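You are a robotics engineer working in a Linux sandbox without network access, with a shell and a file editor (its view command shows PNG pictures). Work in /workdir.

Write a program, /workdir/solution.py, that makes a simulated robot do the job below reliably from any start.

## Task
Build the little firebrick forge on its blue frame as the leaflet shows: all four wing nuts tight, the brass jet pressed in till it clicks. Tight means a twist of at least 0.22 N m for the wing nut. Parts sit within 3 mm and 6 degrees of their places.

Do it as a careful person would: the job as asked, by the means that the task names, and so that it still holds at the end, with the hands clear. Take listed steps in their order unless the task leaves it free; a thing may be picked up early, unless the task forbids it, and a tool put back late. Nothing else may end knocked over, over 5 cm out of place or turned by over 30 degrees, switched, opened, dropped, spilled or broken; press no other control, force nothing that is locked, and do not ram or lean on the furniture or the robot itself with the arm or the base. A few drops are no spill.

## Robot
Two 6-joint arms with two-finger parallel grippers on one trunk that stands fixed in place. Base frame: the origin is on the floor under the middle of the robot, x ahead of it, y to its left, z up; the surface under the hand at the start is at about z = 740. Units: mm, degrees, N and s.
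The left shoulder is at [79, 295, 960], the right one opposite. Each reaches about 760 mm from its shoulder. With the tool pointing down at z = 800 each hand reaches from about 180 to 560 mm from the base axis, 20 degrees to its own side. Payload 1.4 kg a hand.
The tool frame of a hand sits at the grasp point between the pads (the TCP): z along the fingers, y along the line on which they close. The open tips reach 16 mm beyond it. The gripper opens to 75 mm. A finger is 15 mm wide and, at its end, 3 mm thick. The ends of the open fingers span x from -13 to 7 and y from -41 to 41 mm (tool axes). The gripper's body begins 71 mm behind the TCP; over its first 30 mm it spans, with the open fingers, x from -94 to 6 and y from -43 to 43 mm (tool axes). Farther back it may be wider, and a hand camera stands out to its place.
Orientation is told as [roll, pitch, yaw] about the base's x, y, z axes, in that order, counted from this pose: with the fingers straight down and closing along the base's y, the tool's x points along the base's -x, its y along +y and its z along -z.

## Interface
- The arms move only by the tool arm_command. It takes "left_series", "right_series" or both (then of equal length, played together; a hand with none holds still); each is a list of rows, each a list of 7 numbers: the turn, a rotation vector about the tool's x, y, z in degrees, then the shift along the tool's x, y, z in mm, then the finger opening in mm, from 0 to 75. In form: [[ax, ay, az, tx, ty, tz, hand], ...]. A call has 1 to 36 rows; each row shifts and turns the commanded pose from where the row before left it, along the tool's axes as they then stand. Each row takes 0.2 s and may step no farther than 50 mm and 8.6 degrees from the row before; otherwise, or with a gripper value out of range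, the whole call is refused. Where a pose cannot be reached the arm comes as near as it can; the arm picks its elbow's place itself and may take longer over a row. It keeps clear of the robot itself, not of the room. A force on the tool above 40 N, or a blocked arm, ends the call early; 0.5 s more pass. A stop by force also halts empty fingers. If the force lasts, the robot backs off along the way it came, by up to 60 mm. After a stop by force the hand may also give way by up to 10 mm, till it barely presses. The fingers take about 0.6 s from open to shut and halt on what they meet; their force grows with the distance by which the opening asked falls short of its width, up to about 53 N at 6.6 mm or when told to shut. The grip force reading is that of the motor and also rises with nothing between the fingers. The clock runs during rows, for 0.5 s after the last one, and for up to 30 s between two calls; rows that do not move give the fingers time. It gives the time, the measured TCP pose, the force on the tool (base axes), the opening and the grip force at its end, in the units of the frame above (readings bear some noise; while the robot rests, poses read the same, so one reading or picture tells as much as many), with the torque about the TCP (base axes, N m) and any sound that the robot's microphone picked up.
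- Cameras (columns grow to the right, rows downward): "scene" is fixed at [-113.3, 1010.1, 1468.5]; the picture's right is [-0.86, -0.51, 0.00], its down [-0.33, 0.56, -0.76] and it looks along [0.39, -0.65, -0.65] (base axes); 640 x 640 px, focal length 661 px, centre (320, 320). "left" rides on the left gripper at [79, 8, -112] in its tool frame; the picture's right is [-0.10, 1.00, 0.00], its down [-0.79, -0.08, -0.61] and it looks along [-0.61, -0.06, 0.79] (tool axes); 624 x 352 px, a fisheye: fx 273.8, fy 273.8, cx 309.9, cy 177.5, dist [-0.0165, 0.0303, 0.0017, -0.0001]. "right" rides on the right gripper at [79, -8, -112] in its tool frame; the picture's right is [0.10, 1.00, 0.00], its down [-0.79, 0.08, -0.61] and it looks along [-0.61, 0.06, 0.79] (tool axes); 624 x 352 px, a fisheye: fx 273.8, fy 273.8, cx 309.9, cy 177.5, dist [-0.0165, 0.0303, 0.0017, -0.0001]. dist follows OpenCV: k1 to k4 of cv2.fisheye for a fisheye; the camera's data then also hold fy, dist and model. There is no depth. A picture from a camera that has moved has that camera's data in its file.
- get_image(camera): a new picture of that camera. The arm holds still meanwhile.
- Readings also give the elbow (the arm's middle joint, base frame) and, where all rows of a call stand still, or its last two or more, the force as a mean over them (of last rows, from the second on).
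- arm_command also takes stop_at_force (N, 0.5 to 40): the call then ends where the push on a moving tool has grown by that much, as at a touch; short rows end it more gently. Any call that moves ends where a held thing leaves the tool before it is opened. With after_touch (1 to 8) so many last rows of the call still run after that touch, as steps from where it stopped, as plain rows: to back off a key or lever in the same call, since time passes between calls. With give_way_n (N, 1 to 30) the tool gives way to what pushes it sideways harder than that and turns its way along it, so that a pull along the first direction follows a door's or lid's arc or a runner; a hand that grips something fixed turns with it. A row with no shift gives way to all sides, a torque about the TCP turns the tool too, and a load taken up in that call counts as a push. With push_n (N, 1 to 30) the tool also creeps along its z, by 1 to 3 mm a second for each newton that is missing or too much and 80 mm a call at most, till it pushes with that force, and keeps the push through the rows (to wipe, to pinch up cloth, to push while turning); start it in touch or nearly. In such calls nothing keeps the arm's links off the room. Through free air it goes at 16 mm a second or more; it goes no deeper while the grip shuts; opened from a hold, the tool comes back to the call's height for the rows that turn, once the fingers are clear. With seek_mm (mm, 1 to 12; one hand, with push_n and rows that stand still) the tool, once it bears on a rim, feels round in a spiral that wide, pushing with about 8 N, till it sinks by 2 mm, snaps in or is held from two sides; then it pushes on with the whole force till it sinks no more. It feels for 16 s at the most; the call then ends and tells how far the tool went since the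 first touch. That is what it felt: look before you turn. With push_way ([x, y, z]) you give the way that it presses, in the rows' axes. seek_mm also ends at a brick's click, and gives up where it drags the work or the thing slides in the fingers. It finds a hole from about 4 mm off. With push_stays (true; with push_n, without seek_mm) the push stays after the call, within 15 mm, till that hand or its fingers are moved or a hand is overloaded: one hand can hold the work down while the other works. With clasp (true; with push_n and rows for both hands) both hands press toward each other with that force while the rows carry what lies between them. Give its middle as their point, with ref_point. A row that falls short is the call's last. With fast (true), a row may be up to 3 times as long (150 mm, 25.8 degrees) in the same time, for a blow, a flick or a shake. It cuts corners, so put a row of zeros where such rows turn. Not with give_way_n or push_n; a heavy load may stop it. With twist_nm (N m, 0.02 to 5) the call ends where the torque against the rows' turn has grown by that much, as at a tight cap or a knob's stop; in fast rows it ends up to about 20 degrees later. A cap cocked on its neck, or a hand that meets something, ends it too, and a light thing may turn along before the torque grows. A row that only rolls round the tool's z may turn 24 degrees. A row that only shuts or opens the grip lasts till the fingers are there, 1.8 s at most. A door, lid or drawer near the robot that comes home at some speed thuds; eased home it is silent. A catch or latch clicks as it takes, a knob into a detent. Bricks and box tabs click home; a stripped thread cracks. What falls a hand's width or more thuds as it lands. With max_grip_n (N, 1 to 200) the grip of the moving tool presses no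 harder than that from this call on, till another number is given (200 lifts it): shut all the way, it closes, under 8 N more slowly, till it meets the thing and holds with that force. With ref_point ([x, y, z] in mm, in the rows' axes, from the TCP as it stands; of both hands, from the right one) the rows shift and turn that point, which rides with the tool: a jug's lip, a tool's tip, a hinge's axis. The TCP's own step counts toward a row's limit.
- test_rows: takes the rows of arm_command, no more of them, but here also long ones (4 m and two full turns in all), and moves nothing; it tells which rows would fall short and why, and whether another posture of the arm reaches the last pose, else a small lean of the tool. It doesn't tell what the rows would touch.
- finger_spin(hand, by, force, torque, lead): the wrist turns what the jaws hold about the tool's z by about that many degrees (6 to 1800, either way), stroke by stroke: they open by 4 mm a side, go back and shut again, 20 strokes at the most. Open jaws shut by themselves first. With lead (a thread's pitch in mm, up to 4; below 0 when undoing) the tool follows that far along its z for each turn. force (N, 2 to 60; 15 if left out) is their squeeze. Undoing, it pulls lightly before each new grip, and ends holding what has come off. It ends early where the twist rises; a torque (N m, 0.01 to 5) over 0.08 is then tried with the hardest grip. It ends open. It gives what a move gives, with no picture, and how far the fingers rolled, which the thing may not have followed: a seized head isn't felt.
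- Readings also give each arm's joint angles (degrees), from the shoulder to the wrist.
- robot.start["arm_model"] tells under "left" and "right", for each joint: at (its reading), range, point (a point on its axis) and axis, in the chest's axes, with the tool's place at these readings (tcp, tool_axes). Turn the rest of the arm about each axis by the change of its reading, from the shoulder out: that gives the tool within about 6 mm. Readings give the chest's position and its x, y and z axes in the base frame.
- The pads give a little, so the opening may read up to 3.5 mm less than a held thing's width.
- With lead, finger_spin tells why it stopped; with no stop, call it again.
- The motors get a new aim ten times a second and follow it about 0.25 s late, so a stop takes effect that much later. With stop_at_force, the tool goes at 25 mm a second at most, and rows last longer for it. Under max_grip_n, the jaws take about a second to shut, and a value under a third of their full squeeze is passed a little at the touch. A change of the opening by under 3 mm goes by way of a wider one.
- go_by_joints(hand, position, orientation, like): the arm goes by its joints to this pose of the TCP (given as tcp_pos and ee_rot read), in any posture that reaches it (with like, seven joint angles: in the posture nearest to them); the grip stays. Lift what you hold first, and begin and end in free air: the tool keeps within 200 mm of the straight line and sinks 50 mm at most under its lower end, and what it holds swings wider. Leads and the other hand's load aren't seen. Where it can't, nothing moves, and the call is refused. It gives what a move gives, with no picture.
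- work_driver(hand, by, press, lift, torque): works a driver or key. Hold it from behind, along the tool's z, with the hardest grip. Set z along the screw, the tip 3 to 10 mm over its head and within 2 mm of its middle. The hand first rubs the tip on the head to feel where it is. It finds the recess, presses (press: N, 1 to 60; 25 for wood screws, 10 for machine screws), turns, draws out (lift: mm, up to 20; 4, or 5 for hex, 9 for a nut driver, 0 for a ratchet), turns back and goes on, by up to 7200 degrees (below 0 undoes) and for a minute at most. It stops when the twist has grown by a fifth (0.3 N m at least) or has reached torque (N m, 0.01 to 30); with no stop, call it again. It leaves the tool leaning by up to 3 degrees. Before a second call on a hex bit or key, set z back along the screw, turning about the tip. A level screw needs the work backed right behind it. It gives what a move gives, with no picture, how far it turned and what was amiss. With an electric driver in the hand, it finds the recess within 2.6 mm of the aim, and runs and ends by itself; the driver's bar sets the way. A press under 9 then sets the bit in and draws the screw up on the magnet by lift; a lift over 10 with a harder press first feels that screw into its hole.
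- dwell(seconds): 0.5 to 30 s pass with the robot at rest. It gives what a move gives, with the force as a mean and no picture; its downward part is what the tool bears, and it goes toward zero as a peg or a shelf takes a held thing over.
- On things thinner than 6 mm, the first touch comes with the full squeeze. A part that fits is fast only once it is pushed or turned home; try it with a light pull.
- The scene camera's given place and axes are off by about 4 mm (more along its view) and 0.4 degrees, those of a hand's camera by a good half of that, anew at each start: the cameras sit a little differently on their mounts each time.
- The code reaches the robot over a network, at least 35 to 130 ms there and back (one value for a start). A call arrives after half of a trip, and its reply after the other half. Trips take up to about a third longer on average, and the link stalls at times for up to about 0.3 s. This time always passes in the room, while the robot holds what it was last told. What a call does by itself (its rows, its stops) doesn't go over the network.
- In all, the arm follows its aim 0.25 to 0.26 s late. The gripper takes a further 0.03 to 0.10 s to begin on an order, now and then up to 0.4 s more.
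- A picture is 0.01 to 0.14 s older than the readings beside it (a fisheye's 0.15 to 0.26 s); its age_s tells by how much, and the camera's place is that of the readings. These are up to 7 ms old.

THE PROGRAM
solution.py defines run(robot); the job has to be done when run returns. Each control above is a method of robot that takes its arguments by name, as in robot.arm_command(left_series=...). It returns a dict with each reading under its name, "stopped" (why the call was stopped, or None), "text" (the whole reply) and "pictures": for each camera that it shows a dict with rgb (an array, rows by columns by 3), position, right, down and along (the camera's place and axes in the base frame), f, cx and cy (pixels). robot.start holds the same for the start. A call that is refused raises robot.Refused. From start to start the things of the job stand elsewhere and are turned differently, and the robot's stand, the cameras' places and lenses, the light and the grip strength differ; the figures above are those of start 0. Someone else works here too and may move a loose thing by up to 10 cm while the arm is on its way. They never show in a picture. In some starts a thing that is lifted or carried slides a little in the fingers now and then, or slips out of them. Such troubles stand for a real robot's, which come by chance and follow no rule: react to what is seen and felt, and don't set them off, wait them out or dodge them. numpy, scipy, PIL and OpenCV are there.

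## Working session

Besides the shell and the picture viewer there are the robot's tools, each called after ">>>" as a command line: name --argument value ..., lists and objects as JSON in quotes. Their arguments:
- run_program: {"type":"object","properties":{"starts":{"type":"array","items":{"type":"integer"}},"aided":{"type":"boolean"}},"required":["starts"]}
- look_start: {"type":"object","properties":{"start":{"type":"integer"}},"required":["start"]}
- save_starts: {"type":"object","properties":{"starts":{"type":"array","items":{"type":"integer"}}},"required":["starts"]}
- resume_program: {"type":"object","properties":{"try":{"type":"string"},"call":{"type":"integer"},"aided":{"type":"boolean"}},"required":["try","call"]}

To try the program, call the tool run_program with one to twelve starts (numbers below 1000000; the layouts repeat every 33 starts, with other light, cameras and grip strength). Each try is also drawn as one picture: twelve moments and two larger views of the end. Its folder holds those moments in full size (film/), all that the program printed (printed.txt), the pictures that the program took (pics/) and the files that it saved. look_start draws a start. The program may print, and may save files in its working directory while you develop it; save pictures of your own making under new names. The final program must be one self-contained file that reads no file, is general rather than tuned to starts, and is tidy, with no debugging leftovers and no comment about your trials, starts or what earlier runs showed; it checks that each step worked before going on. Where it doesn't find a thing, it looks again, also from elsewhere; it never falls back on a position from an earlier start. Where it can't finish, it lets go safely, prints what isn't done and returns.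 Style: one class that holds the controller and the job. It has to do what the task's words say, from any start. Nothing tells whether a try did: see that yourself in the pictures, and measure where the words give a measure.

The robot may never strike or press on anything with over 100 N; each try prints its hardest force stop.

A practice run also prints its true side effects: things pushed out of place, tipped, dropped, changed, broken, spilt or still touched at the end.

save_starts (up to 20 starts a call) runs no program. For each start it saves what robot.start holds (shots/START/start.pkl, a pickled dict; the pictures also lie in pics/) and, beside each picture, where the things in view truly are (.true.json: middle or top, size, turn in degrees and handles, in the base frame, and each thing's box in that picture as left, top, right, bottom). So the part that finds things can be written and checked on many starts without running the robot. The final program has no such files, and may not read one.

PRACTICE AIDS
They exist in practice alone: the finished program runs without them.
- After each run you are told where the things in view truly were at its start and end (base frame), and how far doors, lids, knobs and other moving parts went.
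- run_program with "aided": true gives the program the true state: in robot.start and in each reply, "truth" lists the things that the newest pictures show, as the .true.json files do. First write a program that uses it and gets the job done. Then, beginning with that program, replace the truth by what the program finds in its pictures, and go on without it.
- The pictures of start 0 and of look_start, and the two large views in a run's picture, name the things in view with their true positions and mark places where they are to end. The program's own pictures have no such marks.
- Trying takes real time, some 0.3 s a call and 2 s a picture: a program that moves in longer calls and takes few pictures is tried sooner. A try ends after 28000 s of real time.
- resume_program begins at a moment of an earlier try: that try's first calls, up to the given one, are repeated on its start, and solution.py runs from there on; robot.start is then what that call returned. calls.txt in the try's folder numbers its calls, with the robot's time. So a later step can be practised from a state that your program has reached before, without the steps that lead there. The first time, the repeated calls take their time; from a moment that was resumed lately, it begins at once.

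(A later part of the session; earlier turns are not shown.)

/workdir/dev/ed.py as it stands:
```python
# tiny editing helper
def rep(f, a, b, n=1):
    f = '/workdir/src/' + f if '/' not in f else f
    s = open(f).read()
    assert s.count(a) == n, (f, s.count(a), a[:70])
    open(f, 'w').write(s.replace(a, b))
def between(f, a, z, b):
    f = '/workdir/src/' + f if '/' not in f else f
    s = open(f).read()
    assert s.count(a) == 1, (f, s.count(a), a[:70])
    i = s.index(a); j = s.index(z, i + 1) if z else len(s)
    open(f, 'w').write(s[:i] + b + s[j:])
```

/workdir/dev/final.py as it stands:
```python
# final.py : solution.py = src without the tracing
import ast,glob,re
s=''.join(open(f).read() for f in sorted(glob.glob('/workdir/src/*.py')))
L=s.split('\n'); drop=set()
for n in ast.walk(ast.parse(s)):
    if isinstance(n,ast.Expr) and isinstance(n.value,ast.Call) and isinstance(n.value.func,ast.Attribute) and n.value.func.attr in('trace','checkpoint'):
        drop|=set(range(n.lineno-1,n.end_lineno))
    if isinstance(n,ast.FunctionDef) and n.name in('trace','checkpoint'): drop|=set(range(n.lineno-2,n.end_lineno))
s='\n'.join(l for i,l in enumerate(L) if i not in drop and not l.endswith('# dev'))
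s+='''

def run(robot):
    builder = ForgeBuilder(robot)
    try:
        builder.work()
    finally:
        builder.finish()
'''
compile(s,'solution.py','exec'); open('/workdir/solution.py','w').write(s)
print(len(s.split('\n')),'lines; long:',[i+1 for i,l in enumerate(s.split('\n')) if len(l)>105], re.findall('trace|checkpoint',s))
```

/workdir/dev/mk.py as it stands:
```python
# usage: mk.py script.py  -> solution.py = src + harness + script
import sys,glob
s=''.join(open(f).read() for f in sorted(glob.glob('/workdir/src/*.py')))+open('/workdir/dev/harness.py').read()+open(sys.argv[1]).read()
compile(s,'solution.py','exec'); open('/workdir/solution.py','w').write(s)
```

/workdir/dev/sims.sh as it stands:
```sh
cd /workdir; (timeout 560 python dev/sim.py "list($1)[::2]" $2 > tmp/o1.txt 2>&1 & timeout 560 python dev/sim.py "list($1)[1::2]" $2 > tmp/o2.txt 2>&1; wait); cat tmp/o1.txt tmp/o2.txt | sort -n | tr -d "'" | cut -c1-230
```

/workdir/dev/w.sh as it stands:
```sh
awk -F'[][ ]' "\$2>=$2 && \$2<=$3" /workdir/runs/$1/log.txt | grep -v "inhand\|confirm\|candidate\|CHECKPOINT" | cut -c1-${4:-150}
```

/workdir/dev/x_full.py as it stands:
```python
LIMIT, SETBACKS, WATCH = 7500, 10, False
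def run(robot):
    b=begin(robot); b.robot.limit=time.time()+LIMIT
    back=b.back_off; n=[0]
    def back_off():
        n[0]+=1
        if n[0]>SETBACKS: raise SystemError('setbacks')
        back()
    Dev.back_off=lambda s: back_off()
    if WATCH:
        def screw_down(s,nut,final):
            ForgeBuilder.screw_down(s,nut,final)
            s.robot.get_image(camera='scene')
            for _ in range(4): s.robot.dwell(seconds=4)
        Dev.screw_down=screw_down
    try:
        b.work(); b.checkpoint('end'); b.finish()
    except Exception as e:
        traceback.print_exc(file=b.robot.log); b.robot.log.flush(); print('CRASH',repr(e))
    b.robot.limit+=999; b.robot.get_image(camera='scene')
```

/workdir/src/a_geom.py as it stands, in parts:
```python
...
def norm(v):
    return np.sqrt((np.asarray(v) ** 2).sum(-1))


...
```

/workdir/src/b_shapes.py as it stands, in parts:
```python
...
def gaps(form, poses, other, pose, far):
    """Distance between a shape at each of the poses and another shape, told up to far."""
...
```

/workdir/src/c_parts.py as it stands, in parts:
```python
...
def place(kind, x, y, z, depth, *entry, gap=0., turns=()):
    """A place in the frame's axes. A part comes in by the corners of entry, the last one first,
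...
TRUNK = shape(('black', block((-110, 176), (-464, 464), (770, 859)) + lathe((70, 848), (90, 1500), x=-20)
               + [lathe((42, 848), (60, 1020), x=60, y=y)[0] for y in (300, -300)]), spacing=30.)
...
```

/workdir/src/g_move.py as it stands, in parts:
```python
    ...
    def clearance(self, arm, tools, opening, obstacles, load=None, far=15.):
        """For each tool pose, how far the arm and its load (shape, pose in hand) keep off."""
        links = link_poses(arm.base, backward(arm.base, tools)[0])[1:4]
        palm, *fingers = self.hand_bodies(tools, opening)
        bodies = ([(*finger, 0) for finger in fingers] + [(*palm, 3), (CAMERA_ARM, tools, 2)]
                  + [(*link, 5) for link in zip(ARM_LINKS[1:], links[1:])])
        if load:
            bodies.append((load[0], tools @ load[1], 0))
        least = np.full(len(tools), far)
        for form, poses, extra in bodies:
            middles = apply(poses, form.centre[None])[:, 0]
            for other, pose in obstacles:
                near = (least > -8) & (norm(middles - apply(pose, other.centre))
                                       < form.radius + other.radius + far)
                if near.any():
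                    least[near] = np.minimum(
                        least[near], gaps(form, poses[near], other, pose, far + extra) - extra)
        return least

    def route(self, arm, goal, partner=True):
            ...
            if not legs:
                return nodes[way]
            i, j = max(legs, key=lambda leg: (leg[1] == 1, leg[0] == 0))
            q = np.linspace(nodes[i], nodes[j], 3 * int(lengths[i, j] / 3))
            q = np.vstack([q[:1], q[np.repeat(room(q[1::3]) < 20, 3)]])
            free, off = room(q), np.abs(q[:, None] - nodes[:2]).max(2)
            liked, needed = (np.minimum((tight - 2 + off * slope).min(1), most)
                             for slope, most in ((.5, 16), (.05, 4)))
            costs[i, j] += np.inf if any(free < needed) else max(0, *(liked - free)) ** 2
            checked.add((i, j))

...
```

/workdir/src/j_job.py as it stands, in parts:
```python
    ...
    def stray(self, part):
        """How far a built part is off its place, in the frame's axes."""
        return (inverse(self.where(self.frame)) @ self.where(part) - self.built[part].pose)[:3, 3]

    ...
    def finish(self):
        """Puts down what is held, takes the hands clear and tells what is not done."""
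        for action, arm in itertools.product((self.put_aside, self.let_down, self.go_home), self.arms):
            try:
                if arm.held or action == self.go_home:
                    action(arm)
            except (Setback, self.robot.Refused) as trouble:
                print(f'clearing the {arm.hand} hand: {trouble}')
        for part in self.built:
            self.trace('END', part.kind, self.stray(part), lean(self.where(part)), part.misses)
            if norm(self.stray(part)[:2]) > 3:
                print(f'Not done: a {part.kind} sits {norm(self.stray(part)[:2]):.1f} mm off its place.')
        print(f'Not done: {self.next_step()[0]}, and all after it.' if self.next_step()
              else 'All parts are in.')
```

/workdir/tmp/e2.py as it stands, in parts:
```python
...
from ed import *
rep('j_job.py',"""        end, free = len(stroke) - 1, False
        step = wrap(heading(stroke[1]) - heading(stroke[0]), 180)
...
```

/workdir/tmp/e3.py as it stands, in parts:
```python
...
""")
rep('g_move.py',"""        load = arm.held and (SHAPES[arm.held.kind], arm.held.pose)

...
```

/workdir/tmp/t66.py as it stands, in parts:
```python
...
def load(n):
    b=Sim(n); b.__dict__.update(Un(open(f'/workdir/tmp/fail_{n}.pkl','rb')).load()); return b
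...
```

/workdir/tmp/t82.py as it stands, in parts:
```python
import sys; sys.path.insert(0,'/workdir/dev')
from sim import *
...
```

```bash
cd /workdir; cat > tmp/e4.py <<'E'
import sys; sys.path.insert(0,'/workdir/dev')
from ed import *
rep('g_move.py',"""                if near.any():
                    least[near] = np.minimum(
                        least[near], gaps(form, poses[near], other, pose, far + extra) - extra)
""","""                if near.any():
                    margin = extra - 15 * bool(load and form is load[0] and other is TRUNK)
                    least[near] = np.minimum(
                        least[near], gaps(form, poses[near], other, pose, far + extra) - margin)
""")
rep('g_move.py',"""            costs[i, j] += np.inf if any(free < needed) else max(0, *(liked - free)) ** 2
""","""            graze = max(0, *(needed - free))
            costs[i, j] += (np.inf if graze > 1.5 + self.whim
                            else max(0, *(liked - free)) ** 2 + 200 * graze)
""")
E
python tmp/e4.py; grep -n "whim" src/e_filter.py; time sh dev/sims.sh '[23,28]' 2>&1 | cut -c1-230
```

```text
45:        self.dice, self.whim = np.random.default_rng(0), 0.
23 [408. -13.] 90 19 ok parks [bar, bar] turn [25/14, 25/14, 25/14, 25/14, 23/22, 25/14, 23/22, 25/14] push [28, 19, 37, 1, 10, 10, 10, 10, 10] 50s
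28 [404. -11.] -90 19 ok parks [flat, nut, bar, bar, jet] turn [25/14, 25/14, 25/14, 25/14, 25/14, 25/14, 25/14, 25/14] push [28, 19, 1, 37, 19, 10, 10, 10, 10] 64s
real	1m4.242s
user	1m53.412s
sys	0m0.679s
```

```bash
cd /workdir; cat > tmp/e5.py <<'E'
import sys; sys.path.insert(0,'/workdir/dev')
from ed import *
rep('j_job.py',"""            if norm(self.stray(part)[:2]) > 3:
                print(f'Not done: a {part.kind} sits {norm(self.stray(part)[:2]):.1f} mm off its place.')
""","""            off = norm(self.stray(part)[:2])
            if off > 3.5:
                print(f'Not done: a {part.kind} seems to sit {off:.0f} mm off its place.')
""")
E
python tmp/e5.py; python dev/final.py; rm -rf src_bak_050; cp -r src src_bak_050; python dev/mk.py dev/x_full.py
```

```text
2655 lines; long: [2428] []
```

>>> run_program --starts '[203,198,205,191,195,196]' --aided true

```text
start 203: the program ran to its end; ended at 2085 s after 1165 calls; force stops 0; side effects: none; picture: runs/050_start203/film.png
truly, at the start (base frame, mm): forge frame middle [480.0, 174.0, 822.0], turned 91.0 degrees; flat firebrick middle [292.0, 355.0, 756.0], turned 4.0 degrees; flat firebrick middle [512.0, 352.0, 756.0], turned 178.0 degrees; flat firebrick middle [303.0, 452.0, 756.0], turned -3.0 degrees; flat firebrick middle [516.0, 445.0, 756.0], turned 14.0 degrees; flat firebrick middle [301.0, 597.0, 756.0], turned 52.0 degrees; bored firebrick middle [469.0, 628.0, 756.0], turned -139.0 degrees; long firebrick middle [464.0, 26.0, 768.0], turned -89.0 degrees; clamp bar middle [226.0, 182.0, 745.0], turned -93.0 degrees; long firebrick middle [485.0, -271.0, 768.0], turned -90.0 degrees; clamp bar middle [318.0, 173.0, 745.0], turned -85.0 degrees;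 short firebrick middle [621.0, 10.0, 768.0], turned 157.0 degrees; burner nozzle middle [549.0, -115.0, 763.0], turned -73.0 degrees; burner pipe middle [353.0, -142.0, 796.0], turned -76.0 degrees; air bell middle [413.0, -49.0, 765.0], turned -52.0 degrees; wing nut middle [224.0, -208.0, 749.0], turned 15.0 degrees
truly, at the end (base frame, mm): forge frame middle [386.0, 47.0, 822.0], turned 92.0 degrees; flat firebrick middle [442.0, 49.0, 865.0], turned -88.0 degrees; flat firebrick middle [388.0, 48.0, 776.0], turned 92.0 degrees; flat firebrick middle [329.0, 45.0, 865.0], turned -90.0 degrees; flat firebrick middle [331.0, 47.0, 776.0], turned -88.0 degrees; flat firebrick middle [443.0, 48.0, 776.0], turned -88.0 degrees; bored firebrick middle [385.0, 47.0, 865.0], turned 91.0 degrees; long firebrick middle [383.0, 102.0, 820.0], turned -88.0 degrees; clamp bar middle [441.0, 50.0, 886.0], turned 92.0 degrees; long firebrick middle [387.0, -8.0, 820.0], turned -88.0 degrees; clamp bar middle [331.0, 45.0, 886.0], turned -88.0 degrees; short firebrick middle [323.0, 44.0, 820.0], turned 92.0 degrees; burner nozzle middle [385.0, 47.0, 880.0], turned -39.0 degrees; burner pipe middle [385.0, 47.0, 925.0], turned -70.0 degrees; air bell middle [385.0, 47.0, 975.0], turned -82.0 degrees; wing nut middle [438.0, 131.0, 900.0], turned 104.0 degrees
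setting the frame up: the bell is not in the hand
All parts are in.

start 198: the program ran to its end; ended at 2231 s after 1226 calls; force stops 0; side effects: none; picture: runs/050_start198/film.png
truly, at the start (base frame, mm): forge frame middle [450.0, 185.0, 822.0], turned -97.0 degrees; flat firebrick middle [299.0, 342.0, 756.0], turned -4.0 degrees; flat firebrick middle [479.0, 352.0, 756.0], turned 2.0 degrees; flat firebrick middle [291.0, 456.0, 756.0], turned 0.0 degrees; flat firebrick middle [485.0, 437.0, 756.0], turned 1.0 degrees; flat firebrick middle [295.0, 641.0, 756.0], turned -37.0 degrees; bored firebrick middle [455.0, 597.0, 756.0], turned -53.0 degrees; long firebrick middle [470.0, 5.0, 768.0], turned -91.0 degrees; clamp bar middle [237.0, 178.0, 745.0], turned -102.0 degrees; long firebrick middle [658.0, -92.0, 768.0], turned -102.0 degrees; clamp bar middle [301.0, 168.0, 745.0], turned -89.0 degrees; short firebrick middle [666.0, 16.0, 768.0], turned 56.0 degrees; burner nozzle middle [234.0, -286.0, 763.0], turned 97.0 degrees; burner pipe middle [311.0, -144.0, 796.0], turned -88.0 degrees; air bell middle [275.0, -69.0, 765.0], turned -64.0 degrees; wing nut middle [513.0, 49.0, 749.0], turned -1.0 degrees
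truly, at the end (base frame, mm): forge frame middle [408.0, 41.0, 822.0], turned -88.0 degrees; flat firebrick middle [353.0, 38.0, 776.0], turned -89.0 degrees; flat firebrick middle [463.0, 44.0, 776.0], turned -88.0 degrees; flat firebrick middle [354.0, 39.0, 865.0], turned -88.0 degrees; flat firebrick middle [408.0, 41.0, 776.0], turned -89.0 degrees; flat firebrick middle [465.0, 43.0, 865.0], turned -87.0 degrees; bored firebrick middle [409.0, 41.0, 865.0], turned 92.0 degrees; long firebrick middle [410.0, -15.0, 820.0], turned -88.0 degrees; clamp bar middle [464.0, 44.0, 886.0], turned -88.0 degrees; long firebrick middle [406.0, 97.0, 820.0], turned -88.0 degrees; clamp bar middle [354.0, 39.0, 886.0], turned -88.0 degrees; burner nozzle middle [409.0, 40.0, 880.0], turned 133.0 degrees; burner pipe middle [409.0, 40.0, 925.0], turned -76.0 degrees; air bell middle [409.0, 40.0, 975.0], turned -47.0 degrees; wing nut middle [460.0, 124.0, 899.0], turned 30.0 degrees; wing nut middle [467.0, -38.0, 899.0], turned 120.0 degrees
part 16, nozzle: the nozzle is not in the hand
part 16, nozzle: the nozzle is not in the hand
part 16, nozzle: the nozzle is not in the hand
All parts are in.

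start 205: the program ran to its end; ended at 2573 s after 1840 calls; force stops 0; side effects: none; picture: runs/050_start205/film.png
truly, at the start (base frame, mm): forge frame middle [450.0, 94.0, 822.0], turned -97.0 degrees; flat firebrick middle [277.0, 258.0, 756.0], turned -5.0 degrees; flat firebrick middle [499.0, 248.0, 756.0], turned 1.0 degrees; flat firebrick middle [302.0, 353.0, 756.0], turned 0.0 degrees; flat firebrick middle [480.0, 372.0, 756.0], turned 9.0 degrees; flat firebrick middle [295.0, 518.0, 756.0], turned 51.0 degrees; bored firebrick middle [515.0, 529.0, 756.0], turned 116.0 degrees; long firebrick middle [642.0, -341.0, 768.0], turned 11.0 degrees; clamp bar middle [237.0, 73.0, 745.0], turned -97.0 degrees; long firebrick middle [475.0, -250.0, 768.0], turned -70.0 degrees; clamp bar middle [305.0, 38.0, 745.0], turned -94.0 degrees; short firebrick middle [419.0, -370.0, 768.0], turned -166.0 degrees; burner nozzle middle [622.0, 12.0, 763.0], turned -171.0 degrees; burner pipe middle [333.0, -255.0, 796.0], turned -91.0 degrees; air bell middle [409.0, -133.0, 765.0], turned -55.0 degrees; wing nut middle [496.0, -97.0, 749.0], turned 112.0 degrees
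truly, at the end (base frame, mm): forge frame middle [423.0, 31.0, 822.0], turned -89.0 degrees; flat firebrick middle [368.0, 30.0, 865.0], turned -90.0 degrees; flat firebrick middle [422.0, 32.0, 776.0], turned -90.0 degrees; flat firebrick middle [479.0, 33.0, 776.0], turned -89.0 degrees; flat firebrick middle [367.0, 30.0, 776.0], turned -90.0 degrees; flat firebrick middle [479.0, 34.0, 865.0], turned -89.0 degrees; bored firebrick middle [423.0, 33.0, 865.0], turned -89.0 degrees; long firebrick middle [421.0, 88.0, 820.0], turned 92.0 degrees; clamp bar middle [477.0, 33.0, 886.0], turned -89.0 degrees; long firebrick middle [425.0, -26.0, 820.0], turned -89.0 degrees; clamp bar middle [367.0, 29.0, 886.0], turned -89.0 degrees; burner nozzle middle [622.0, 12.0, 763.0], turned -171.0 degrees; burner pipe middle [333.0, -255.0, 796.0], turned -91.0 degrees; air bell middle [409.0, -133.0, 765.0], turned -55.0 degrees; wing nut middle [456.0, -133.0, 749.0], turned -145.0 degrees; wing nut middle [308.0, -310.0, 749.0], turned -155.0 degrees
part 1, flat: the flat is not where it was
part 2, flat: the flat is not where it was
part 6, short: the short brick has to be set again
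part 6, short: the short is not in the hand
part 12, nut: the nut does not get tight
part 12, nut: the nut does not get tight
part 12, nut: the nut does not get tight
part 12, nut: the nut does not get tight
part 12, nut: the nut does not get tight
part 12, nut: the nut does not get tight
part 12, nut: the nut does not get tight
CRASH SystemError('setbacks')

start 191: the program ran to its end; ended at 1433 s after 799 calls; force stops 0; side effects: none; picture: runs/050_start191/film.png
truly, at the start (base frame, mm): forge frame middle [425.0, 144.0, 822.0], turned -89.0 degrees; flat firebrick middle [293.0, 308.0, 756.0], turned -2.0 degrees; flat firebrick middle [584.0, 65.0, 756.0], turned 93.0 degrees; flat firebrick middle [287.0, 387.0, 756.0], turned 1.0 degrees; flat firebrick middle [547.0, 343.0, 756.0], turned -79.0 degrees; flat firebrick middle [299.0, 559.0, 756.0], turned 114.0 degrees; bored firebrick middle [454.0, 502.0, 756.0], turned 33.0 degrees; long firebrick middle [495.0, -61.0, 768.0], turned -91.0 degrees; clamp bar middle [229.0, 56.0, 745.0], turned -97.0 degrees; long firebrick middle [468.0, -135.0, 768.0], turned -93.0 degrees; clamp bar middle [292.0, 121.0, 745.0], turned -93.0 degrees; short firebrick middle [723.0, -89.0, 768.0], turned -169.0 degrees; burner nozzle middle [314.0, -32.0, 763.0], turned -82.0 degrees; burner pipe middle [401.0, -211.0, 796.0], turned -65.0 degrees; air bell middle [502.0, -245.0, 765.0], turned 78.0 degrees; wing nut middle [249.0, -192.0, 749.0], turned 108.0 degrees
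truly, at the end (base frame, mm): forge frame middle [403.0, 19.0, 822.0], turned -89.0 degrees; flat firebrick middle [458.0, 20.0, 776.0], turned -89.0 degrees; flat firebrick middle [348.0, 20.0, 865.0], turned 91.0 degrees; flat firebrick middle [347.0, 18.0, 776.0], turned -90.0 degrees; flat firebrick middle [459.0, 19.0, 865.0], turned -89.0 degrees; flat firebrick middle [402.0, 18.0, 776.0], turned -90.0 degrees; bored firebrick middle [403.0, 18.0, 865.0], turned -89.0 degrees; long firebrick middle [405.0, -39.0, 820.0], turned -89.0 degrees; clamp bar middle [349.0, 17.0, 886.0], turned -89.0 degrees; long firebrick middle [401.0, 75.0, 820.0], turned -89.0 degrees; clamp bar middle [458.0, 19.0, 886.0], turned -90.0 degrees; burner nozzle middle [304.0, -170.0, 763.0], turned -113.0 degrees; burner pipe middle [401.0, -211.0, 796.0], turned -65.0 degrees; air bell middle [502.0, -245.0, 765.0], turned 78.0 degrees; wing nut middle [459.0, -61.0, 899.0], turned 145.0 degrees; wing nut middle [457.0, 101.0, 899.0], turned 50.0 degrees
setting the frame up: the nozzle is not in the hand
part 15, nut: no way to bring a nut to its place
part 15, nut: no way to bring a nut to its place
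part 15, nut: no way to bring a nut to its place
part 15, nut: no way to bring a nut to its place
part 15, nut: no way to bring a nut to its place
part 15, nut: no way to bring a nut to its place
part 15, nut: no way to bring a nut to its place
part 15, nut: no way to bring a nut to its place
Not done: part 15, nut, and all after it.

start 195: the program ran to its end; ended at 1964 s after 1087 calls; force stops 0; side effects: none; picture: runs/050_start195/film.png
truly, at the start (base frame, mm): forge frame middle [469.0, 147.0, 822.0], turned -84.0 degrees; flat firebrick middle [281.0, 311.0, 756.0], turned -1.0 degrees; flat firebrick middle [513.0, 308.0, 756.0], turned 1.0 degrees; flat firebrick middle [317.0, 393.0, 756.0], turned -7.0 degrees; flat firebrick middle [557.0, 404.0, 756.0], turned -171.0 degrees; flat firebrick middle [278.0, 536.0, 756.0], turned -138.0 degrees; bored firebrick middle [488.0, 529.0, 756.0], turned 12.0 degrees; long firebrick middle [583.0, -60.0, 768.0], turned 92.0 degrees; clamp bar middle [230.0, 99.0, 745.0], turned -94.0 degrees; long firebrick middle [565.0, -126.0, 768.0], turned -87.0 degrees; clamp bar middle [303.0, 81.0, 745.0], turned -87.0 degrees; short firebrick middle [620.0, 43.0, 768.0], turned -76.0 degrees; burner nozzle middle [392.0, -333.0, 763.0], turned 137.0 degrees; burner pipe middle [362.0, -256.0, 796.0], turned -109.0 degrees; air bell middle [426.0, -157.0, 765.0], turned -175.0 degrees; wing nut middle [454.0, -58.0, 749.0], turned -102.0 degrees
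truly, at the end (base frame, mm): forge frame middle [370.0, 66.0, 822.0], turned -88.0 degrees; flat firebrick middle [314.0, 64.0, 865.0], turned -90.0 degrees; flat firebrick middle [426.0, 68.0, 776.0], turned -88.0 degrees; flat firebrick middle [314.0, 64.0, 776.0], turned -90.0 degrees; flat firebrick middle [369.0, 67.0, 776.0], turned 90.0 degrees; flat firebrick middle [426.0, 66.0, 865.0], turned 91.0 degrees; bored firebrick middle [370.0, 66.0, 865.0], turned -89.0 degrees; long firebrick middle [368.0, 123.0, 820.0], turned 92.0 degrees; clamp bar middle [315.0, 63.0, 886.0], turned -89.0 degrees; long firebrick middle [370.0, 10.0, 820.0], turned -88.0 degrees; clamp bar middle [424.0, 68.0, 886.0], turned -88.0 degrees; burner nozzle middle [369.0, 64.0, 880.0], turned -172.0 degrees; burner pipe middle [369.0, 64.0, 925.0], turned -56.0 degrees; air bell middle [370.0, 64.0, 975.0], turned 177.0 degrees; wing nut middle [313.0, 146.0, 899.0], turned -165.0 degrees; wing nut middle [423.0, 149.0, 899.0], turned -56.0 degrees
part 2, flat: the flat is not in the hand
part 2, flat: the flat is not where it was
part 15, nut: the nut is not in the hand
part 19, jet: the jet is not where it was
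Not done: a pipe seems to sit 4 mm off its place.
All parts are in.

start 196: the program ran to its end; ended at 2144 s after 1211 calls; force stops 0; side effects: none; picture: runs/050_start196/film.png
truly, at the start (base frame, mm): forge frame middle [440.0, 181.0, 822.0], turned -102.0 degrees; flat firebrick middle [317.0, 350.0, 756.0], turned 1.0 degrees; flat firebrick middle [525.0, 343.0, 756.0], turned 4.0 degrees; flat firebrick middle [383.0, 555.0, 756.0], turned 170.0 degrees; flat firebrick middle [554.0, 426.0, 756.0], turned 0.0 degrees; flat firebrick middle [246.0, 518.0, 756.0], turned 85.0 degrees; bored firebrick middle [591.0, 574.0, 756.0], turned 96.0 degrees; long firebrick middle [479.0, 22.0, 768.0], turned -93.0 degrees; clamp bar middle [204.0, 163.0, 745.0], turned -92.0 degrees; long firebrick middle [472.0, -260.0, 768.0], turned -39.0 degrees; clamp bar middle [266.0, 188.0, 745.0], turned -83.0 degrees; short firebrick middle [557.0, -61.0, 768.0], turned 115.0 degrees; burner nozzle middle [679.0, 28.0, 763.0], turned -57.0 degrees; burner pipe middle [310.0, -164.0, 796.0], turned -90.0 degrees; air bell middle [259.0, -237.0, 765.0], turned 44.0 degrees; wing nut middle [359.0, -31.0, 749.0], turned 178.0 degrees
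truly, at the end (base frame, mm): forge frame middle [391.0, 56.0, 822.0], turned -88.0 degrees; flat firebrick middle [447.0, 58.0, 865.0], turned -88.0 degrees; flat firebrick middle [447.0, 58.0, 776.0], turned -88.0 degrees; flat firebrick middle [335.0, 54.0, 865.0], turned 90.0 degrees; flat firebrick middle [390.0, 56.0, 776.0], turned -90.0 degrees; flat firebrick middle [335.0, 55.0, 776.0], turned -90.0 degrees; bored firebrick middle [391.0, 55.0, 865.0], turned -89.0 degrees; long firebrick middle [387.0, 113.0, 820.0], turned -88.0 degrees; clamp bar middle [446.0, 59.0, 886.0], turned -88.0 degrees; long firebrick middle [392.0, -1.0, 820.0], turned -88.0 degrees; clamp bar middle [335.0, 55.0, 886.0], turned -88.0 degrees; burner nozzle middle [391.0, 57.0, 880.0], turned -42.0 degrees; burner pipe middle [391.0, 57.0, 925.0], turned -75.0 degrees; air bell middle [391.0, 58.0, 975.0], turned 98.0 degrees; wing nut middle [339.0, -27.0, 899.0], turned -152.0 degrees; wing nut middle [334.0, 136.0, 899.0], turned -177.0 degrees
Not done: a flat seems to sit 16 mm off its place.
Not done: a jet seems to sit 4 mm off its place.
All parts are in.
```

```bash
cd /workdir; for s in 203 198 205 191 195 196; do echo "$s: $(grep CHECKPOINT runs/050_start$s/log.txt | sed -n '1p;$p' | tr '\n' ' ')"; done; python dev/nuts.py 050; for s in 203 198 195 196; do echo $s; grep "END\|heard" runs/050_start$s/log.txt | tail -24 | cut -c1-80 | tr '\n' ';' | sed 's/\[[0-9]* [0-9]*\] END//g'; echo; done
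```

```text
203: [0 0] CHECKPOINT finding the parts 03:39:25 1 [1163 2082] CHECKPOINT end 04:48:15 218 
198: [0 0] CHECKPOINT finding the parts 03:39:25 0 [1224 2228] CHECKPOINT end 04:56:08 181 
205: [0 0] CHECKPOINT finding the parts 03:39:54 0 [1665 2326] CHECKPOINT screw 04:45:07 230 
191: [0 0] CHECKPOINT finding the parts 03:39:24 1 [797 1430] CHECKPOINT end 04:30:14 196 
195: [0 0] CHECKPOINT finding the parts 03:39:23 1 [1085 1961] CHECKPOINT end 04:46:18 181 
196: [0 0] CHECKPOINT finding the parts 03:39:55 1 [1209 2139] CHECKPOINT end 04:49:03 164 
start191 485 r21/22:...... s0-12 
start191 547 l25/14: s13-24............ .39 s6-24
start191 619 r21/22: s10-20..... s0-1(!22.40) .52/.32(!20.70)
start191 659 l25/14: s3-19 .26 .24 s20-20 .31 .33 .42 .36 s0-1 .44 .54/.37 
start191 714 r25/14: s19-24..... 
start195 487 l21/22: s12-19 0.01...... s0-12 
start195 551 l25/14: s11-16 .06 s18-24............ .37 s10-24 s0-4
start195 634 l21/22: s10-20..... .65/.53
start195 669 l25/14: s22-24. .38 .52/.40 
start195 709 r25/14: s12-24.... 
start195 796 l25/14: s20-24........... s0-24=0.29 s22-22 .29 .27 s0-0 .34 s2-20
start195 884 r25/14: s1-24....... .49 .57/.59
start195 929 l25/14: s7-24 s0-2 .37 .39 .44 .48 .53/.55 
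start196 565 r21/30: s12-19 .11...... s0-12 
start196 642 l25/14: s12-18 .14 s20-22 .18 s22-24............ .60/.52 s7-24 s0-1
start196 735 r21/30: s10-20..... .70/.58
start196 771 l25/14: s2-16 .38 .49 .52/.37 
start196 813 r25/14: s15-20 .10 s21-23 .11.... 
start196 893 l25/14: s22-24............ s0-7 .50 s22-24=-0.43.
start196 974 r25/14:........ .63/.51
start196 1018 l25/14: s13-24 s0-9 .59/.46 
start198 511 r19/30: s11-18.. s0-2 .18 s2-18... s0-2(!34.20) 
start198 586 l25/14: s14-24............ s0-11 .43 s18-24 s0-12
start198 667 r19/30:...... .09. s0-1 .12(!6.80) s4-18=0.38 s0-0(!31.90) .32(!20.00) .42(!20.00) .48(!20.00) .63/.58(!20.00)
start198 732 l25/14: s17-24=0.27 s0-0 .30 .36 .40 .40 .41 .50 
start198 782 r25/14: s10-24... 
start198 846 l25/14: s12-24............ .60/.52 s13-24 s0-7
start198 924 r25/14: s1-24....... s0-9 .45 .51
start198 972 l25/14: s22-24. .43 .42 .50 .45 .51 
start203 595 l25/14: s2-24..... 
start203 655 r25/14: s17-24........... s0-24=0.31 s22-22 .24 s0-1 .39 s3-21
start203 740 l25/14: s1-24..... s0-5(!7.40) s3-6 .42 .51
start203 787 r25/14: s6-24=0.29 s0-3 .36 .36 .39 .45 .48 .54/.45 
start203 859 l25/14: s1-24.... 
start203 909 r21/22:............. .48 s7-20 s0-5
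start203 986 l25/14:...... s0-6(!7.40) X7 s7-8 .30 .33 .32 .36 .39 .37 .38 .46 .49 .53/.40
start203 1046 r21/22: s0-13 .60/.45 
start205 582 r21/30: blind X7 blind X7 blind X7 blind X7 blind X7 blind X7 blind X7 blind X7 blind X7 blind X7 blind X7 blind X7 blind X7 blind X7 blind X7 blind X7 blind X7 blind X7 blind X7 blind X7 blind X7 blind X7 blind X7 blind X7 blind X7 blind X7 blind X7 blind X7 blind X7 blind X7 blind X7 blind X7 blind X7 blind X7 blind part 12, nut the nut does not get tight
start205 763 r21/30: blind X7 blind X7 blind X7 blind X7 blind X7 blind X7 blind X7 blind X7 blind X7 blind X7 blind X7 blind X7 blind X7 blind X7 blind X7 blind X7 blind X7 blind X7 blind X7 blind X7 blind X7 blind X7 blind X7 blind X7 blind X7 blind X7 blind X7 blind X7 blind X7 blind X7 blind X7 blind X7 blind X7 blind X7 blind part 12, nut the nut does not get tight
start205 943 r21/30: blind X7 blind X7 blind X7 blind X7 blind X7 blind X7 blind X7 blind X7 blind X7 blind X7 blind X7 blind X7 blind X7 blind X7 blind X7 blind X7 blind X7 blind X7 blind X7 blind X7 blind X7 blind X7 blind X7 blind X7 blind X7 blind X7 blind X7 blind X7 blind X7 blind X7 blind X7 blind X7 blind X7 blind X7 blind part 12, nut the nut does not get tight
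start205 1124 r21/30: blind X7 blind X7 blind X7 blind X7 blind X7 blind X7 blind X7 blind X7 blind X7 blind X7 blind X7 blind X7 blind X7 blind X7 blind X7 blind X7 blind X7 blind X7 blind X7 blind X7 blind X7 blind X7 blind X7 blind X7 blind X7 blind X7 blind X7 blind X7 blind X7 blind X7 blind X7 blind X7 blind X7 blind X7 blind part 12, nut the nut does not get tight
start205 1304 r21/30: blind X7 blind X7 blind X7 blind s3-20(!7.00) blind X7 blind X7 blind X7 blind X10 blind X7 blind X7 blind X7 blind X7 blind X7 blind X7 blind X7 blind X7 blind X7 blind X7 blind X7 blind X7 blind X7 blind X7 blind X7 blind X7 blind X7 blind X7 blind X7 blind X7 blind X7 blind X7 blind X7 blind X7 blind X7 blind X7 blind part 12, nut the nut does not get tight
start205 1485 r21/30: blind X7 blind X7 blind X7 blind X7 blind X7 blind X7 blind X7 blind X7 blind X7 blind X7 blind X7 blind X7 blind X7 blind X7 blind X7 blind X7 blind X7 blind X7 blind X7 blind X7 blind X7 blind X7 blind X7 blind X7 blind X7 blind X7 blind X7 blind X7 blind X7 blind X7 blind X7 blind X7 blind X7 blind X7 blind part 12, nut the nut does not get tight
start205 1665 r21/30: blind X7 blind X7 blind X7 blind X7 blind X7 blind X7 blind X7 blind X7 blind X7 blind X7 blind X7 blind X7 blind X7 blind X7 blind X7 blind X7 blind X7 blind X7 blind X7 blind X7 blind X7 blind X7 blind X7 blind X7 blind X7 blind X7 blind X7 blind X7 blind X7 blind X7 blind X7 blind X7 blind X7 blind X7 blind part 12, nut the nut does not get tight
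203
[1153 2067] arm_command {'heard': 'snap'}; flat [1.1 1.2 0.4] 0.11 0; flat [ 0.9 -1.8  0.4] 0.20 0; flat [-1.5 -1.  -0.1] 0.32 0; long [-1.1  1.4  0.1] 0.27 0; long [1.5 0.9 0.5] 0.36 0; short [-0.6  0.4  0.1] 0.41 0; flat [-0.5  0.5  0.7] 0.38 0; bored [0.1 0.9 0.7] 0.28 0; flat [0.2 1.9 0.2] 0.19 0; bar [0.9 0.4 0.8] 0.09 0; bar [-0.3  0.5  0.8] 0.08 0; nut [-0.4  0.  -6.9] 0.65 0; nut [ 0.1  0.7 -7.1] 0.52 0; nut [-0.2  0.2 -6.5] 0.68 0; nut [ 0.2  0.3 -6.8] 1.11 0; nozzle [0.5 1.4 0.9] 0.75 0; pipe [0.9 1.3 1. ] 1.44 0; bell [ 0.5 -0.1  1.1] 1.71 0; jet [-0.8 -0.2  0.8] 2.03 0;
198
[1172 2175] arm_command {'heard': 'snap'}; flat [-1.2  1.  -0. ] 0.19 0; flat [-0.3  0.5  0. ] 0.20 0; flat [ 0.5 -0.2  0.1] 0.27 0; long [-0.3 -1.4  0.4] 0.40 0; long [-0.6 -0.3  0.2] 0.54 0; short [-0.  -1.1  0.3] 0.11 1; flat [-0.6  1.1  0.2] 0.26 0; bored [-0.9 -0.5  0.8] 0.05 0; flat [-0.3  1.   0.5] 0.29 0; bar [-1.   0.6  0.4] 0.06 0; bar [0.1 0.5 0.7] 0.06 0; nut [-0.1 -0.5 -7.1] 1.07 0; nut [-0.1 -0.  -7.2] 1.05 0; nut [-0.1 -0.5 -6.8] 0.24 0; nut [-0.1 -0.7 -6.7] 1.83 0; nozzle [-0.2  0.   0.8] 0.20 0; pipe [0.9 2.1 1.3] 1.96 0; bell [-1.  -0.3  1.4] 0.62 0; jet [-1.1 -0.3  0.7] 0.57 0;
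195
[1076 1944] arm_command {'heard': 'snap'}; flat [-0.4  1.3 -0. ] 0.14 0; flat [-0.8 -0.7  0. ] 0.09 0; flat [ 0.8 -0.2 -0.3] 0.20 0; long [-0.  -1.2  0. ] 0.35 0; long [-1.  -0.2  0.1] 0.49 0; short [1.1 0.6 0.2] 0.10 0; flat [ 0.8 -0.   0.3] 0.05 0; bored [0.3 0.2 0.4] 0.27 0; flat [ 0.1 -0.6  0.1] 0.40 0; bar [-1.  -0.5  0.4] 0.22 0; bar [ 1.  -0.3  0.6] 0.07 0; nut [ 0.1  0.2 -7. ] 1.03 0; nut [ 0.1  0.2 -6.9] 0.68 0; nut [ 0.1 -0.4 -7. ] 0.84 0; nut [ 0.4 -0.3 -7. ] 0.25 0; nozzle [ 1.6 -0.9  0.7] 0.07 0; pipe [3.6 0.7 0.4] 2.56 0; bell [2.1 0.7 0.9] 0.18 0; jet [1.1 0.1 1.1] 0.30 0;
196
[1155 2081] arm_command {'heard': 'snap'}; flat [-0.2  0.9  0.2] 0.04 0; flat [ 0.4 -2.1  0.3] 0.17 0; flat [-0.1 -1.1 -0.1] 0.26 0; long [ 0.6 -1.   0.4] 0.51 2; long [ 0.1 -2.1  0.1] 0.77 0; short [-0.6 -1.1 -0.1] 0.07 0; flat [ 0.  16.1  0.5] 0.16 11; bored [ 0.8 -0.3  0.5] 0.53 0; flat [ 0.4 -0.7 -0. ] 0.45 0; bar [0.2 0.3 0.4] 0.23 0; bar [-0.6 -1.   0.5] 0.22 0; nut [ 0.1  0.  -6.9] 0.59 0; nut [ 0.5 -0.1 -6.8] 1.73 0; nut [-0.1 -0.2 -7. ] 0.28 0; nut [ 0.1  0.2 -7. ] 1.08 0; nozzle [-0.7 -0.5  0.7] 0.14 0; pipe [-1.4  1.2  0.9] 2.84 0; bell [-0.8 -1.3  1.5] 0.45 0; jet [ 0.9 -3.5  2. ] 0.58 0;
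```

```bash
cd /workdir; sh dev/w.sh 050_start205 552 600 170 | cut -c1-190; python dev/tr.py 050_start205 '[578,582,586,590,600]' | cut -c1-400
```

```text
[552 750]   see frame 72 0.66 0.61 nut 114 0.68 0.90
[552 750]   peck 2.90 [ 4.2 -2.4] -> [ 2.9 -1.2  5.7] [ 0.7  0.4 -0. ] [ 0.   1.5  0.6  0.4  0.  -0.1] ray [-0.5  0.8 -0.3]
[554 752]   see frame 75 0.66 0.66 nut 106 0.66 0.88
[554 752]   peck 2.90 [1.5 0. ] -> [1.  2.2 5.6] [0.8 0.5 0. ] [ 0.1  1.4  0.5  1.  -0.1  0.1] ray [-0.5  0.8 -0.3]
[556 755]   see frame 74 0.67 0.61 nut 102 0.71 0.90
[556 755]   peck 2.90 [ 1.  -2.9] -> [ 2.  -0.7  5.5] [ 0.7  0.4 -0. ] [ 0.3  1.4  0.4  0.8 -0.3 -0.1] ray [-0.5  0.8 -0.3]
[558 758]   see frame 70 0.63 0.62 nut 102 0.66 0.92
[558 758]   peck 2.90 [ 0.8 -1.9] -> [ 1.5 -0.2  5.6] [ 0.7  0.4 -0. ] [ 0.2  1.4  0.4  0.8 -0.2 -0. ] ray [-0.5  0.8 -0.3]
[560 760]   see frame 76 0.68 0.66 nut 107 0.75 0.93
[560 760]   peck 2.90 [-1.7 -0.9] -> [0.2 0.2 5.4] [-0.4 -0.3 -0. ] [ 0.4  1.5  0.2  1.  -0.3 -0.2] ray [-0.5  0.8 -0.3]
[562 763]   see frame 70 0.67 0.65 nut 105 0.69 0.90
[562 763]   peck 2.90 [-0.4 -3.1] -> [-0.5 -1.5  5.4] [ 0.8  0.3 -0. ] [0.1 1.5 0.3 1.  0.  0.1] ray [-0.6  0.8 -0.2]
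[564 765]   see frame 75 0.64 0.67 nut 106 0.68 0.90
[564 765]   peck 2.90 [-0.5 -0. ] -> [-1.4  0.1  5.4] [ 0.8  0.2 -0. ] [-0.   1.6  0.2  0.9  0.1  0.1] ray [-0.6  0.8 -0.2]
[566 768]   see frame 74 0.63 0.67 nut 111 0.68 0.92
[566 768]   peck 2.90 [-0.6 -1.2] -> [-1.1 -0.1  5.4] [0.7 0.3 0. ] [0.1 1.4 0.4 0.8 0.1 0. ] ray [-0.6  0.8 -0.2]
[568 770]   see frame 73 0.67 0.64 nut 120 0.68 0.92
[568 770]   peck 2.90 [ 1.9 -1.8] -> [ 0.4 -2.5  5.9] [ 2.4  0.8 -0. ] [-0.1  1.7  0.1  0.7  0.1 -0.1] ray [-0.6  0.8 -0.2]
[570 773]   see frame 72 0.69 0.65 nut 105 0.71 0.93
[570 773]   peck 2.90 [-0.2  1.9] -> [-1.8  3.   5.3] [ 1.   0.3 -0. ] [-0.   1.5  0.1  1.3  0.2  0. ] ray [-0.6  0.8 -0.3]
[572 776]   see frame 69 0.69 0.60 nut 114 0.67 0.93
[572 776]   peck 2.90 [ 1.7 -2.5] -> [ 1.3 -2.6  6.1] [0.6 0.2 0. ] [0.  1.6 0.4 0.6 0.1 0. ] ray [-0.6  0.8 -0.3]
[574 779]   see frame 75 0.63 0.68 nut 108 0.65 0.91
[574 779]   peck 2.90 [1.6 0.6] -> [-1.3  2.9  5.4] [0.9 1.  0. ] [-0.   1.5  0.2  1.4  0.1  0.1] ray [-0.6  0.8 -0.3]
[576 781]   see frame 71 0.67 0.62 nut 100 0.69 0.91
[576 781]   peck 2.90 [ 0.5 -0.8] -> [1.6 0.3 5.5] [ 0.7  0.4 -0. ] [ 0.2  1.7  0.   1.  -0.2  0. ] ray [-0.5  0.8 -0.3]
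[578 784]   see frame 76 0.64 0.55 nut 116 0.69 0.89
[578 784]   peck 2.90 [ 1.8 -3.2] -> [ 4.7 -5.7  2.3] [-0.1 -0.1  0. ] [ 0.2  1.7 -0.2  0.3 -0.1 -0.1] ray [-0.5  0.8 -0.3]
[581 787]   released 29.20
[582 787]   see frame 63 0.65 0.66 ~ ? nut! 150 0.47 0.68
[582 787] PUT nut [ 5.3 -5.1  2.9] [-0.   0.1  0. ] 0.47
[582 787] TURN right 26.17 21 tilt 30 [25.5 51.7 46.8 77.9 28.3 79. ] [ 37.1  50.6  48.7  76.  -30.7 -79.9]
[584 790]   see frame 57 0.72 0.54 ~ ? nut! 155 0.41 0.56
[586 792]   see frame 101 0.70 0.65
[586 792]   nut [ 82.  55. 151.] None
[591 800]   see frame 160 0.65 0.62 flat! 27 0.29 0.18
[591 800]   nut [ 82.  55. 151.] None
[593 805] stop stopped in row 1 (right hand): the held thing left the tool; the commanded pose is now the measured one
[597 808]   see frame 156 0.70 0.65 flat! 27 0.42 0.22
[597 808]   nut [ 82.  55. 151.] None
578 784 [424.0, 32.0] -88.0 flat(0,-56,36;-2) flat(0,-1,36;-2) flat(0,56,36;0) long(-56,-1,80;1) long(58,0,80;-1) short(0,63,80;-1) bored(-1,0,125;-1) flat(0,-55,125;-1) flat(0,56,125;0) bar(1,-56,146;0) bar(1,54,146;0) nut(90,44,170;-58 T1)
582 787 [424.0, 32.0] -88.0 flat(0,-56,36;-2) flat(0,-1,36;-2) flat(0,56,36;0) long(-56,-1,80;1) long(58,0,80;-1) short(0,63,80;-1) bored(-1,0,125;-1) flat(0,-55,125;-1) flat(0,56,125;0) bar(1,-56,146;0) bar(1,54,146;0)
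586 792 [424.0, 32.0] -88.0 flat(0,-56,36;-2) flat(0,-1,36;-2) flat(0,56,36;0) long(-56,-1,80;1) long(58,0,80;-1) short(0,63,80;-1) bored(-1,0,125;-1) flat(0,-55,125;-1) flat(0,56,125;0) bar(1,-56,146;0) bar(1,54,146;0)
590 800 [424.0, 32.0] -88.0 flat(0,-56,36;-2) flat(0,-1,36;-2) flat(0,56,36;0) long(-56,-1,80;1) long(58,0,80;-1) short(0,63,80;-1) bored(-1,0,125;-1) flat(0,-55,125;-1) flat(0,56,125;0) bar(1,-56,146;0) bar(1,54,146;0)
600 814 [424.0, 32.0] -88.0 flat(0,-56,36;-2) flat(0,-1,36;-2) flat(0,56,36;0) long(-56,-1,80;1) long(58,0,80;-1) short(0,63,80;-1) bored(-1,0,125;-1) flat(0,-55,125;-1) flat(0,56,125;0) bar(1,-56,146;0) bar(1,54,146;-1)
```

```bash
cd /workdir; sh dev/w.sh 050_start191 745 775 170 | cut -c1-170 | tail -32; grep "PARK\|SITE\|LOST\|FOUND\|PICK nut" runs/050_start191/log.txt | cut -c1-120
```

```text
[755 1342] RAKE nut [678.5  17.8] [-119.2  -51.9    0. ] left -inf tilt 59 [ -26.7   94.    13.7  131.4    6.2 -143.1]
[755 1342] SETBACK part 15, nut no way to bring a nut to its place
[758 1354]   see frame 278 0.76 0.73
[761 1356]   see frame 177 0.78 0.76
[761 1356] FETCH nut -inf [12, 10]
[761 1356] RAKE nut [678.5  17.8] [-79.1  31.1   0. ] left -inf tilt 59 [ -33.5   93.5   13.7  121.3   37.4 -167.7]
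[761 1356] RAKE nut [678.5  17.8] [-93.5  90.3   0. ] left -inf tilt 59 [-35.6  92.7  13.7 105.7  50.7 170. ]
[761 1356] RAKE nut [678.5  17.8] [-121.    47.6    0. ] left -inf tilt 59 [ -33.5   93.5   13.7  121.3   37.4 -167.7]
[761 1356] RAKE nut [678.5  17.8] [-85.   -1.5   0. ] left -inf tilt 59 [ -30.4   93.9   13.7  128.4   22.1 -153.7]
[761 1356] RAKE nut [678.5  17.8] [-130.    -2.3    0. ] left -inf tilt 59 [ -30.4   93.9   13.7  128.4   22.1 -153.7]
[761 1356] RAKE nut [678.5  17.8] [-119.2  -51.9    0. ] left -inf tilt 59 [ -26.7   94.    13.7  131.4    6.2 -143.1]
[761 1356] SETBACK part 15, nut no way to bring a nut to its place
[764 1366]   see frame 279 0.78 0.74
[767 1368]   see frame 177 0.79 0.77
[767 1368] FETCH nut -inf [12, 10]
[767 1368] RAKE nut [678.5  17.8] [-79.1  31.1   0. ] left -inf tilt 59 [ -33.5   93.5   13.7  121.3   37.4 -167.7]
[767 1368] RAKE nut [678.5  17.8] [-93.5  90.3   0. ] left -inf tilt 59 [-35.6  92.7  13.7 105.7  50.7 170. ]
[767 1368] RAKE nut [678.5  17.8] [-121.    47.6    0. ] left -inf tilt 59 [ -33.5   93.5   13.7  121.3   37.4 -167.7]
[767 1368] RAKE nut [678.5  17.8] [-85.   -1.5   0. ] left -inf tilt 59 [ -30.4   93.9   13.7  128.4   22.1 -153.7]
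[767 1368] RAKE nut [678.5  17.8] [-130.    -2.3    0. ] left -inf tilt 59 [ -30.4   93.9   13.7  128.4   22.1 -153.7]
[767 1368] RAKE nut [678.5  17.8] [-119.2  -51.9    0. ] left -inf tilt 59 [ -26.7   94.    13.7  131.4    6.2 -143.1]
[767 1368] SETBACK part 15, nut no way to bring a nut to its place
[770 1378]   see frame 279 0.79 0.74
[773 1380]   see frame 177 0.80 0.77
[773 1380] FETCH nut -inf [12, 10]
[773 1380] RAKE nut [678.5  17.8] [-79.1  31.1   0. ] left -inf tilt 59 [ -33.5   93.5   13.7  121.3   37.4 -167.7]
[773 1380] RAKE nut [678.5  17.8] [-93.5  90.3   0. ] left -inf tilt 59 [-35.6  92.7  13.7 105.7  50.7 170. ]
[773 1380] RAKE nut [678.5  17.8] [-121.    47.6    0. ] left -inf tilt 59 [ -33.5   93.5   13.7  121.3   37.4 -167.7]
[773 1380] RAKE nut [678.5  17.8] [-85.   -1.5   0. ] left -inf tilt 59 [ -30.4   93.9   13.7  128.4   22.1 -153.7]
[773 1380] RAKE nut [678.5  17.8] [-130.    -2.3    0. ] left -inf tilt 59 [ -30.4   93.9   13.7  128.4   22.1 -153.7]
[773 1380] RAKE nut [678.5  17.8] [-119.2  -51.9    0. ] left -inf tilt 59 [ -26.7   94.    13.7  131.4    6.2 -143.1]
[773 1380] SETBACK part 15, nut no way to bring a nut to its place
[21 21] SITE [408.  20.] -90.00 ['long', 'nozzle', 'nut']
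[21 21] PARK long [ 405. -370.] 25.01 0.04 -> 0.00
[38 66] PARK nozzle [ 305. -170.] 25.14 0.00 -> 0.00
[54 86] LOST nozzle 10 [316.1 -29.3 775.7]
[60 99] FOUND nozzle [309.9 -36.8 740. ] 0.00 0.75 50
[62 108] SITE [408.  20.] -90.00 ['nut', 'nozzle']
[62 108] PARK nozzle [ 305. -170.] 25.14 0.01 -> 0.00
[81 136] PARK nut [430. 330.] 12.51 0.00 -> 0.00
[81 136] PICK nut left [409.   14.3 760.2] tilt 14 [0.1 0.  4.2] [-39.1  50.2  84.8  34.3 -10.5 -35.8]
[105 173] PARK bar [ 455. -295.] 13.35 0.03 -> 0.00
[270 421] PARK short [ 405. -370.] 21.22 0.14 -> 0.00
[460 662] PICK nut left [ 246.  -188.1  760.1] tilt 30 [-2.   0.   5.6] [-68.3  51.6  84.5  13.6  -3.8  -1.4]
[526 802] PICK nut left [419.2 327.5 759.7] tilt 30 [-2.   0.   5.6] [  5.9  27.3 132.5  -9.3  -4.3  -4.7]
[695 1206] PICK nut left [210.5 -93.5 759.7] tilt 11 [ 3.5 -0.   3.9] [-62.3  63.2  62.3  63.4  -8.8  35.6]
```

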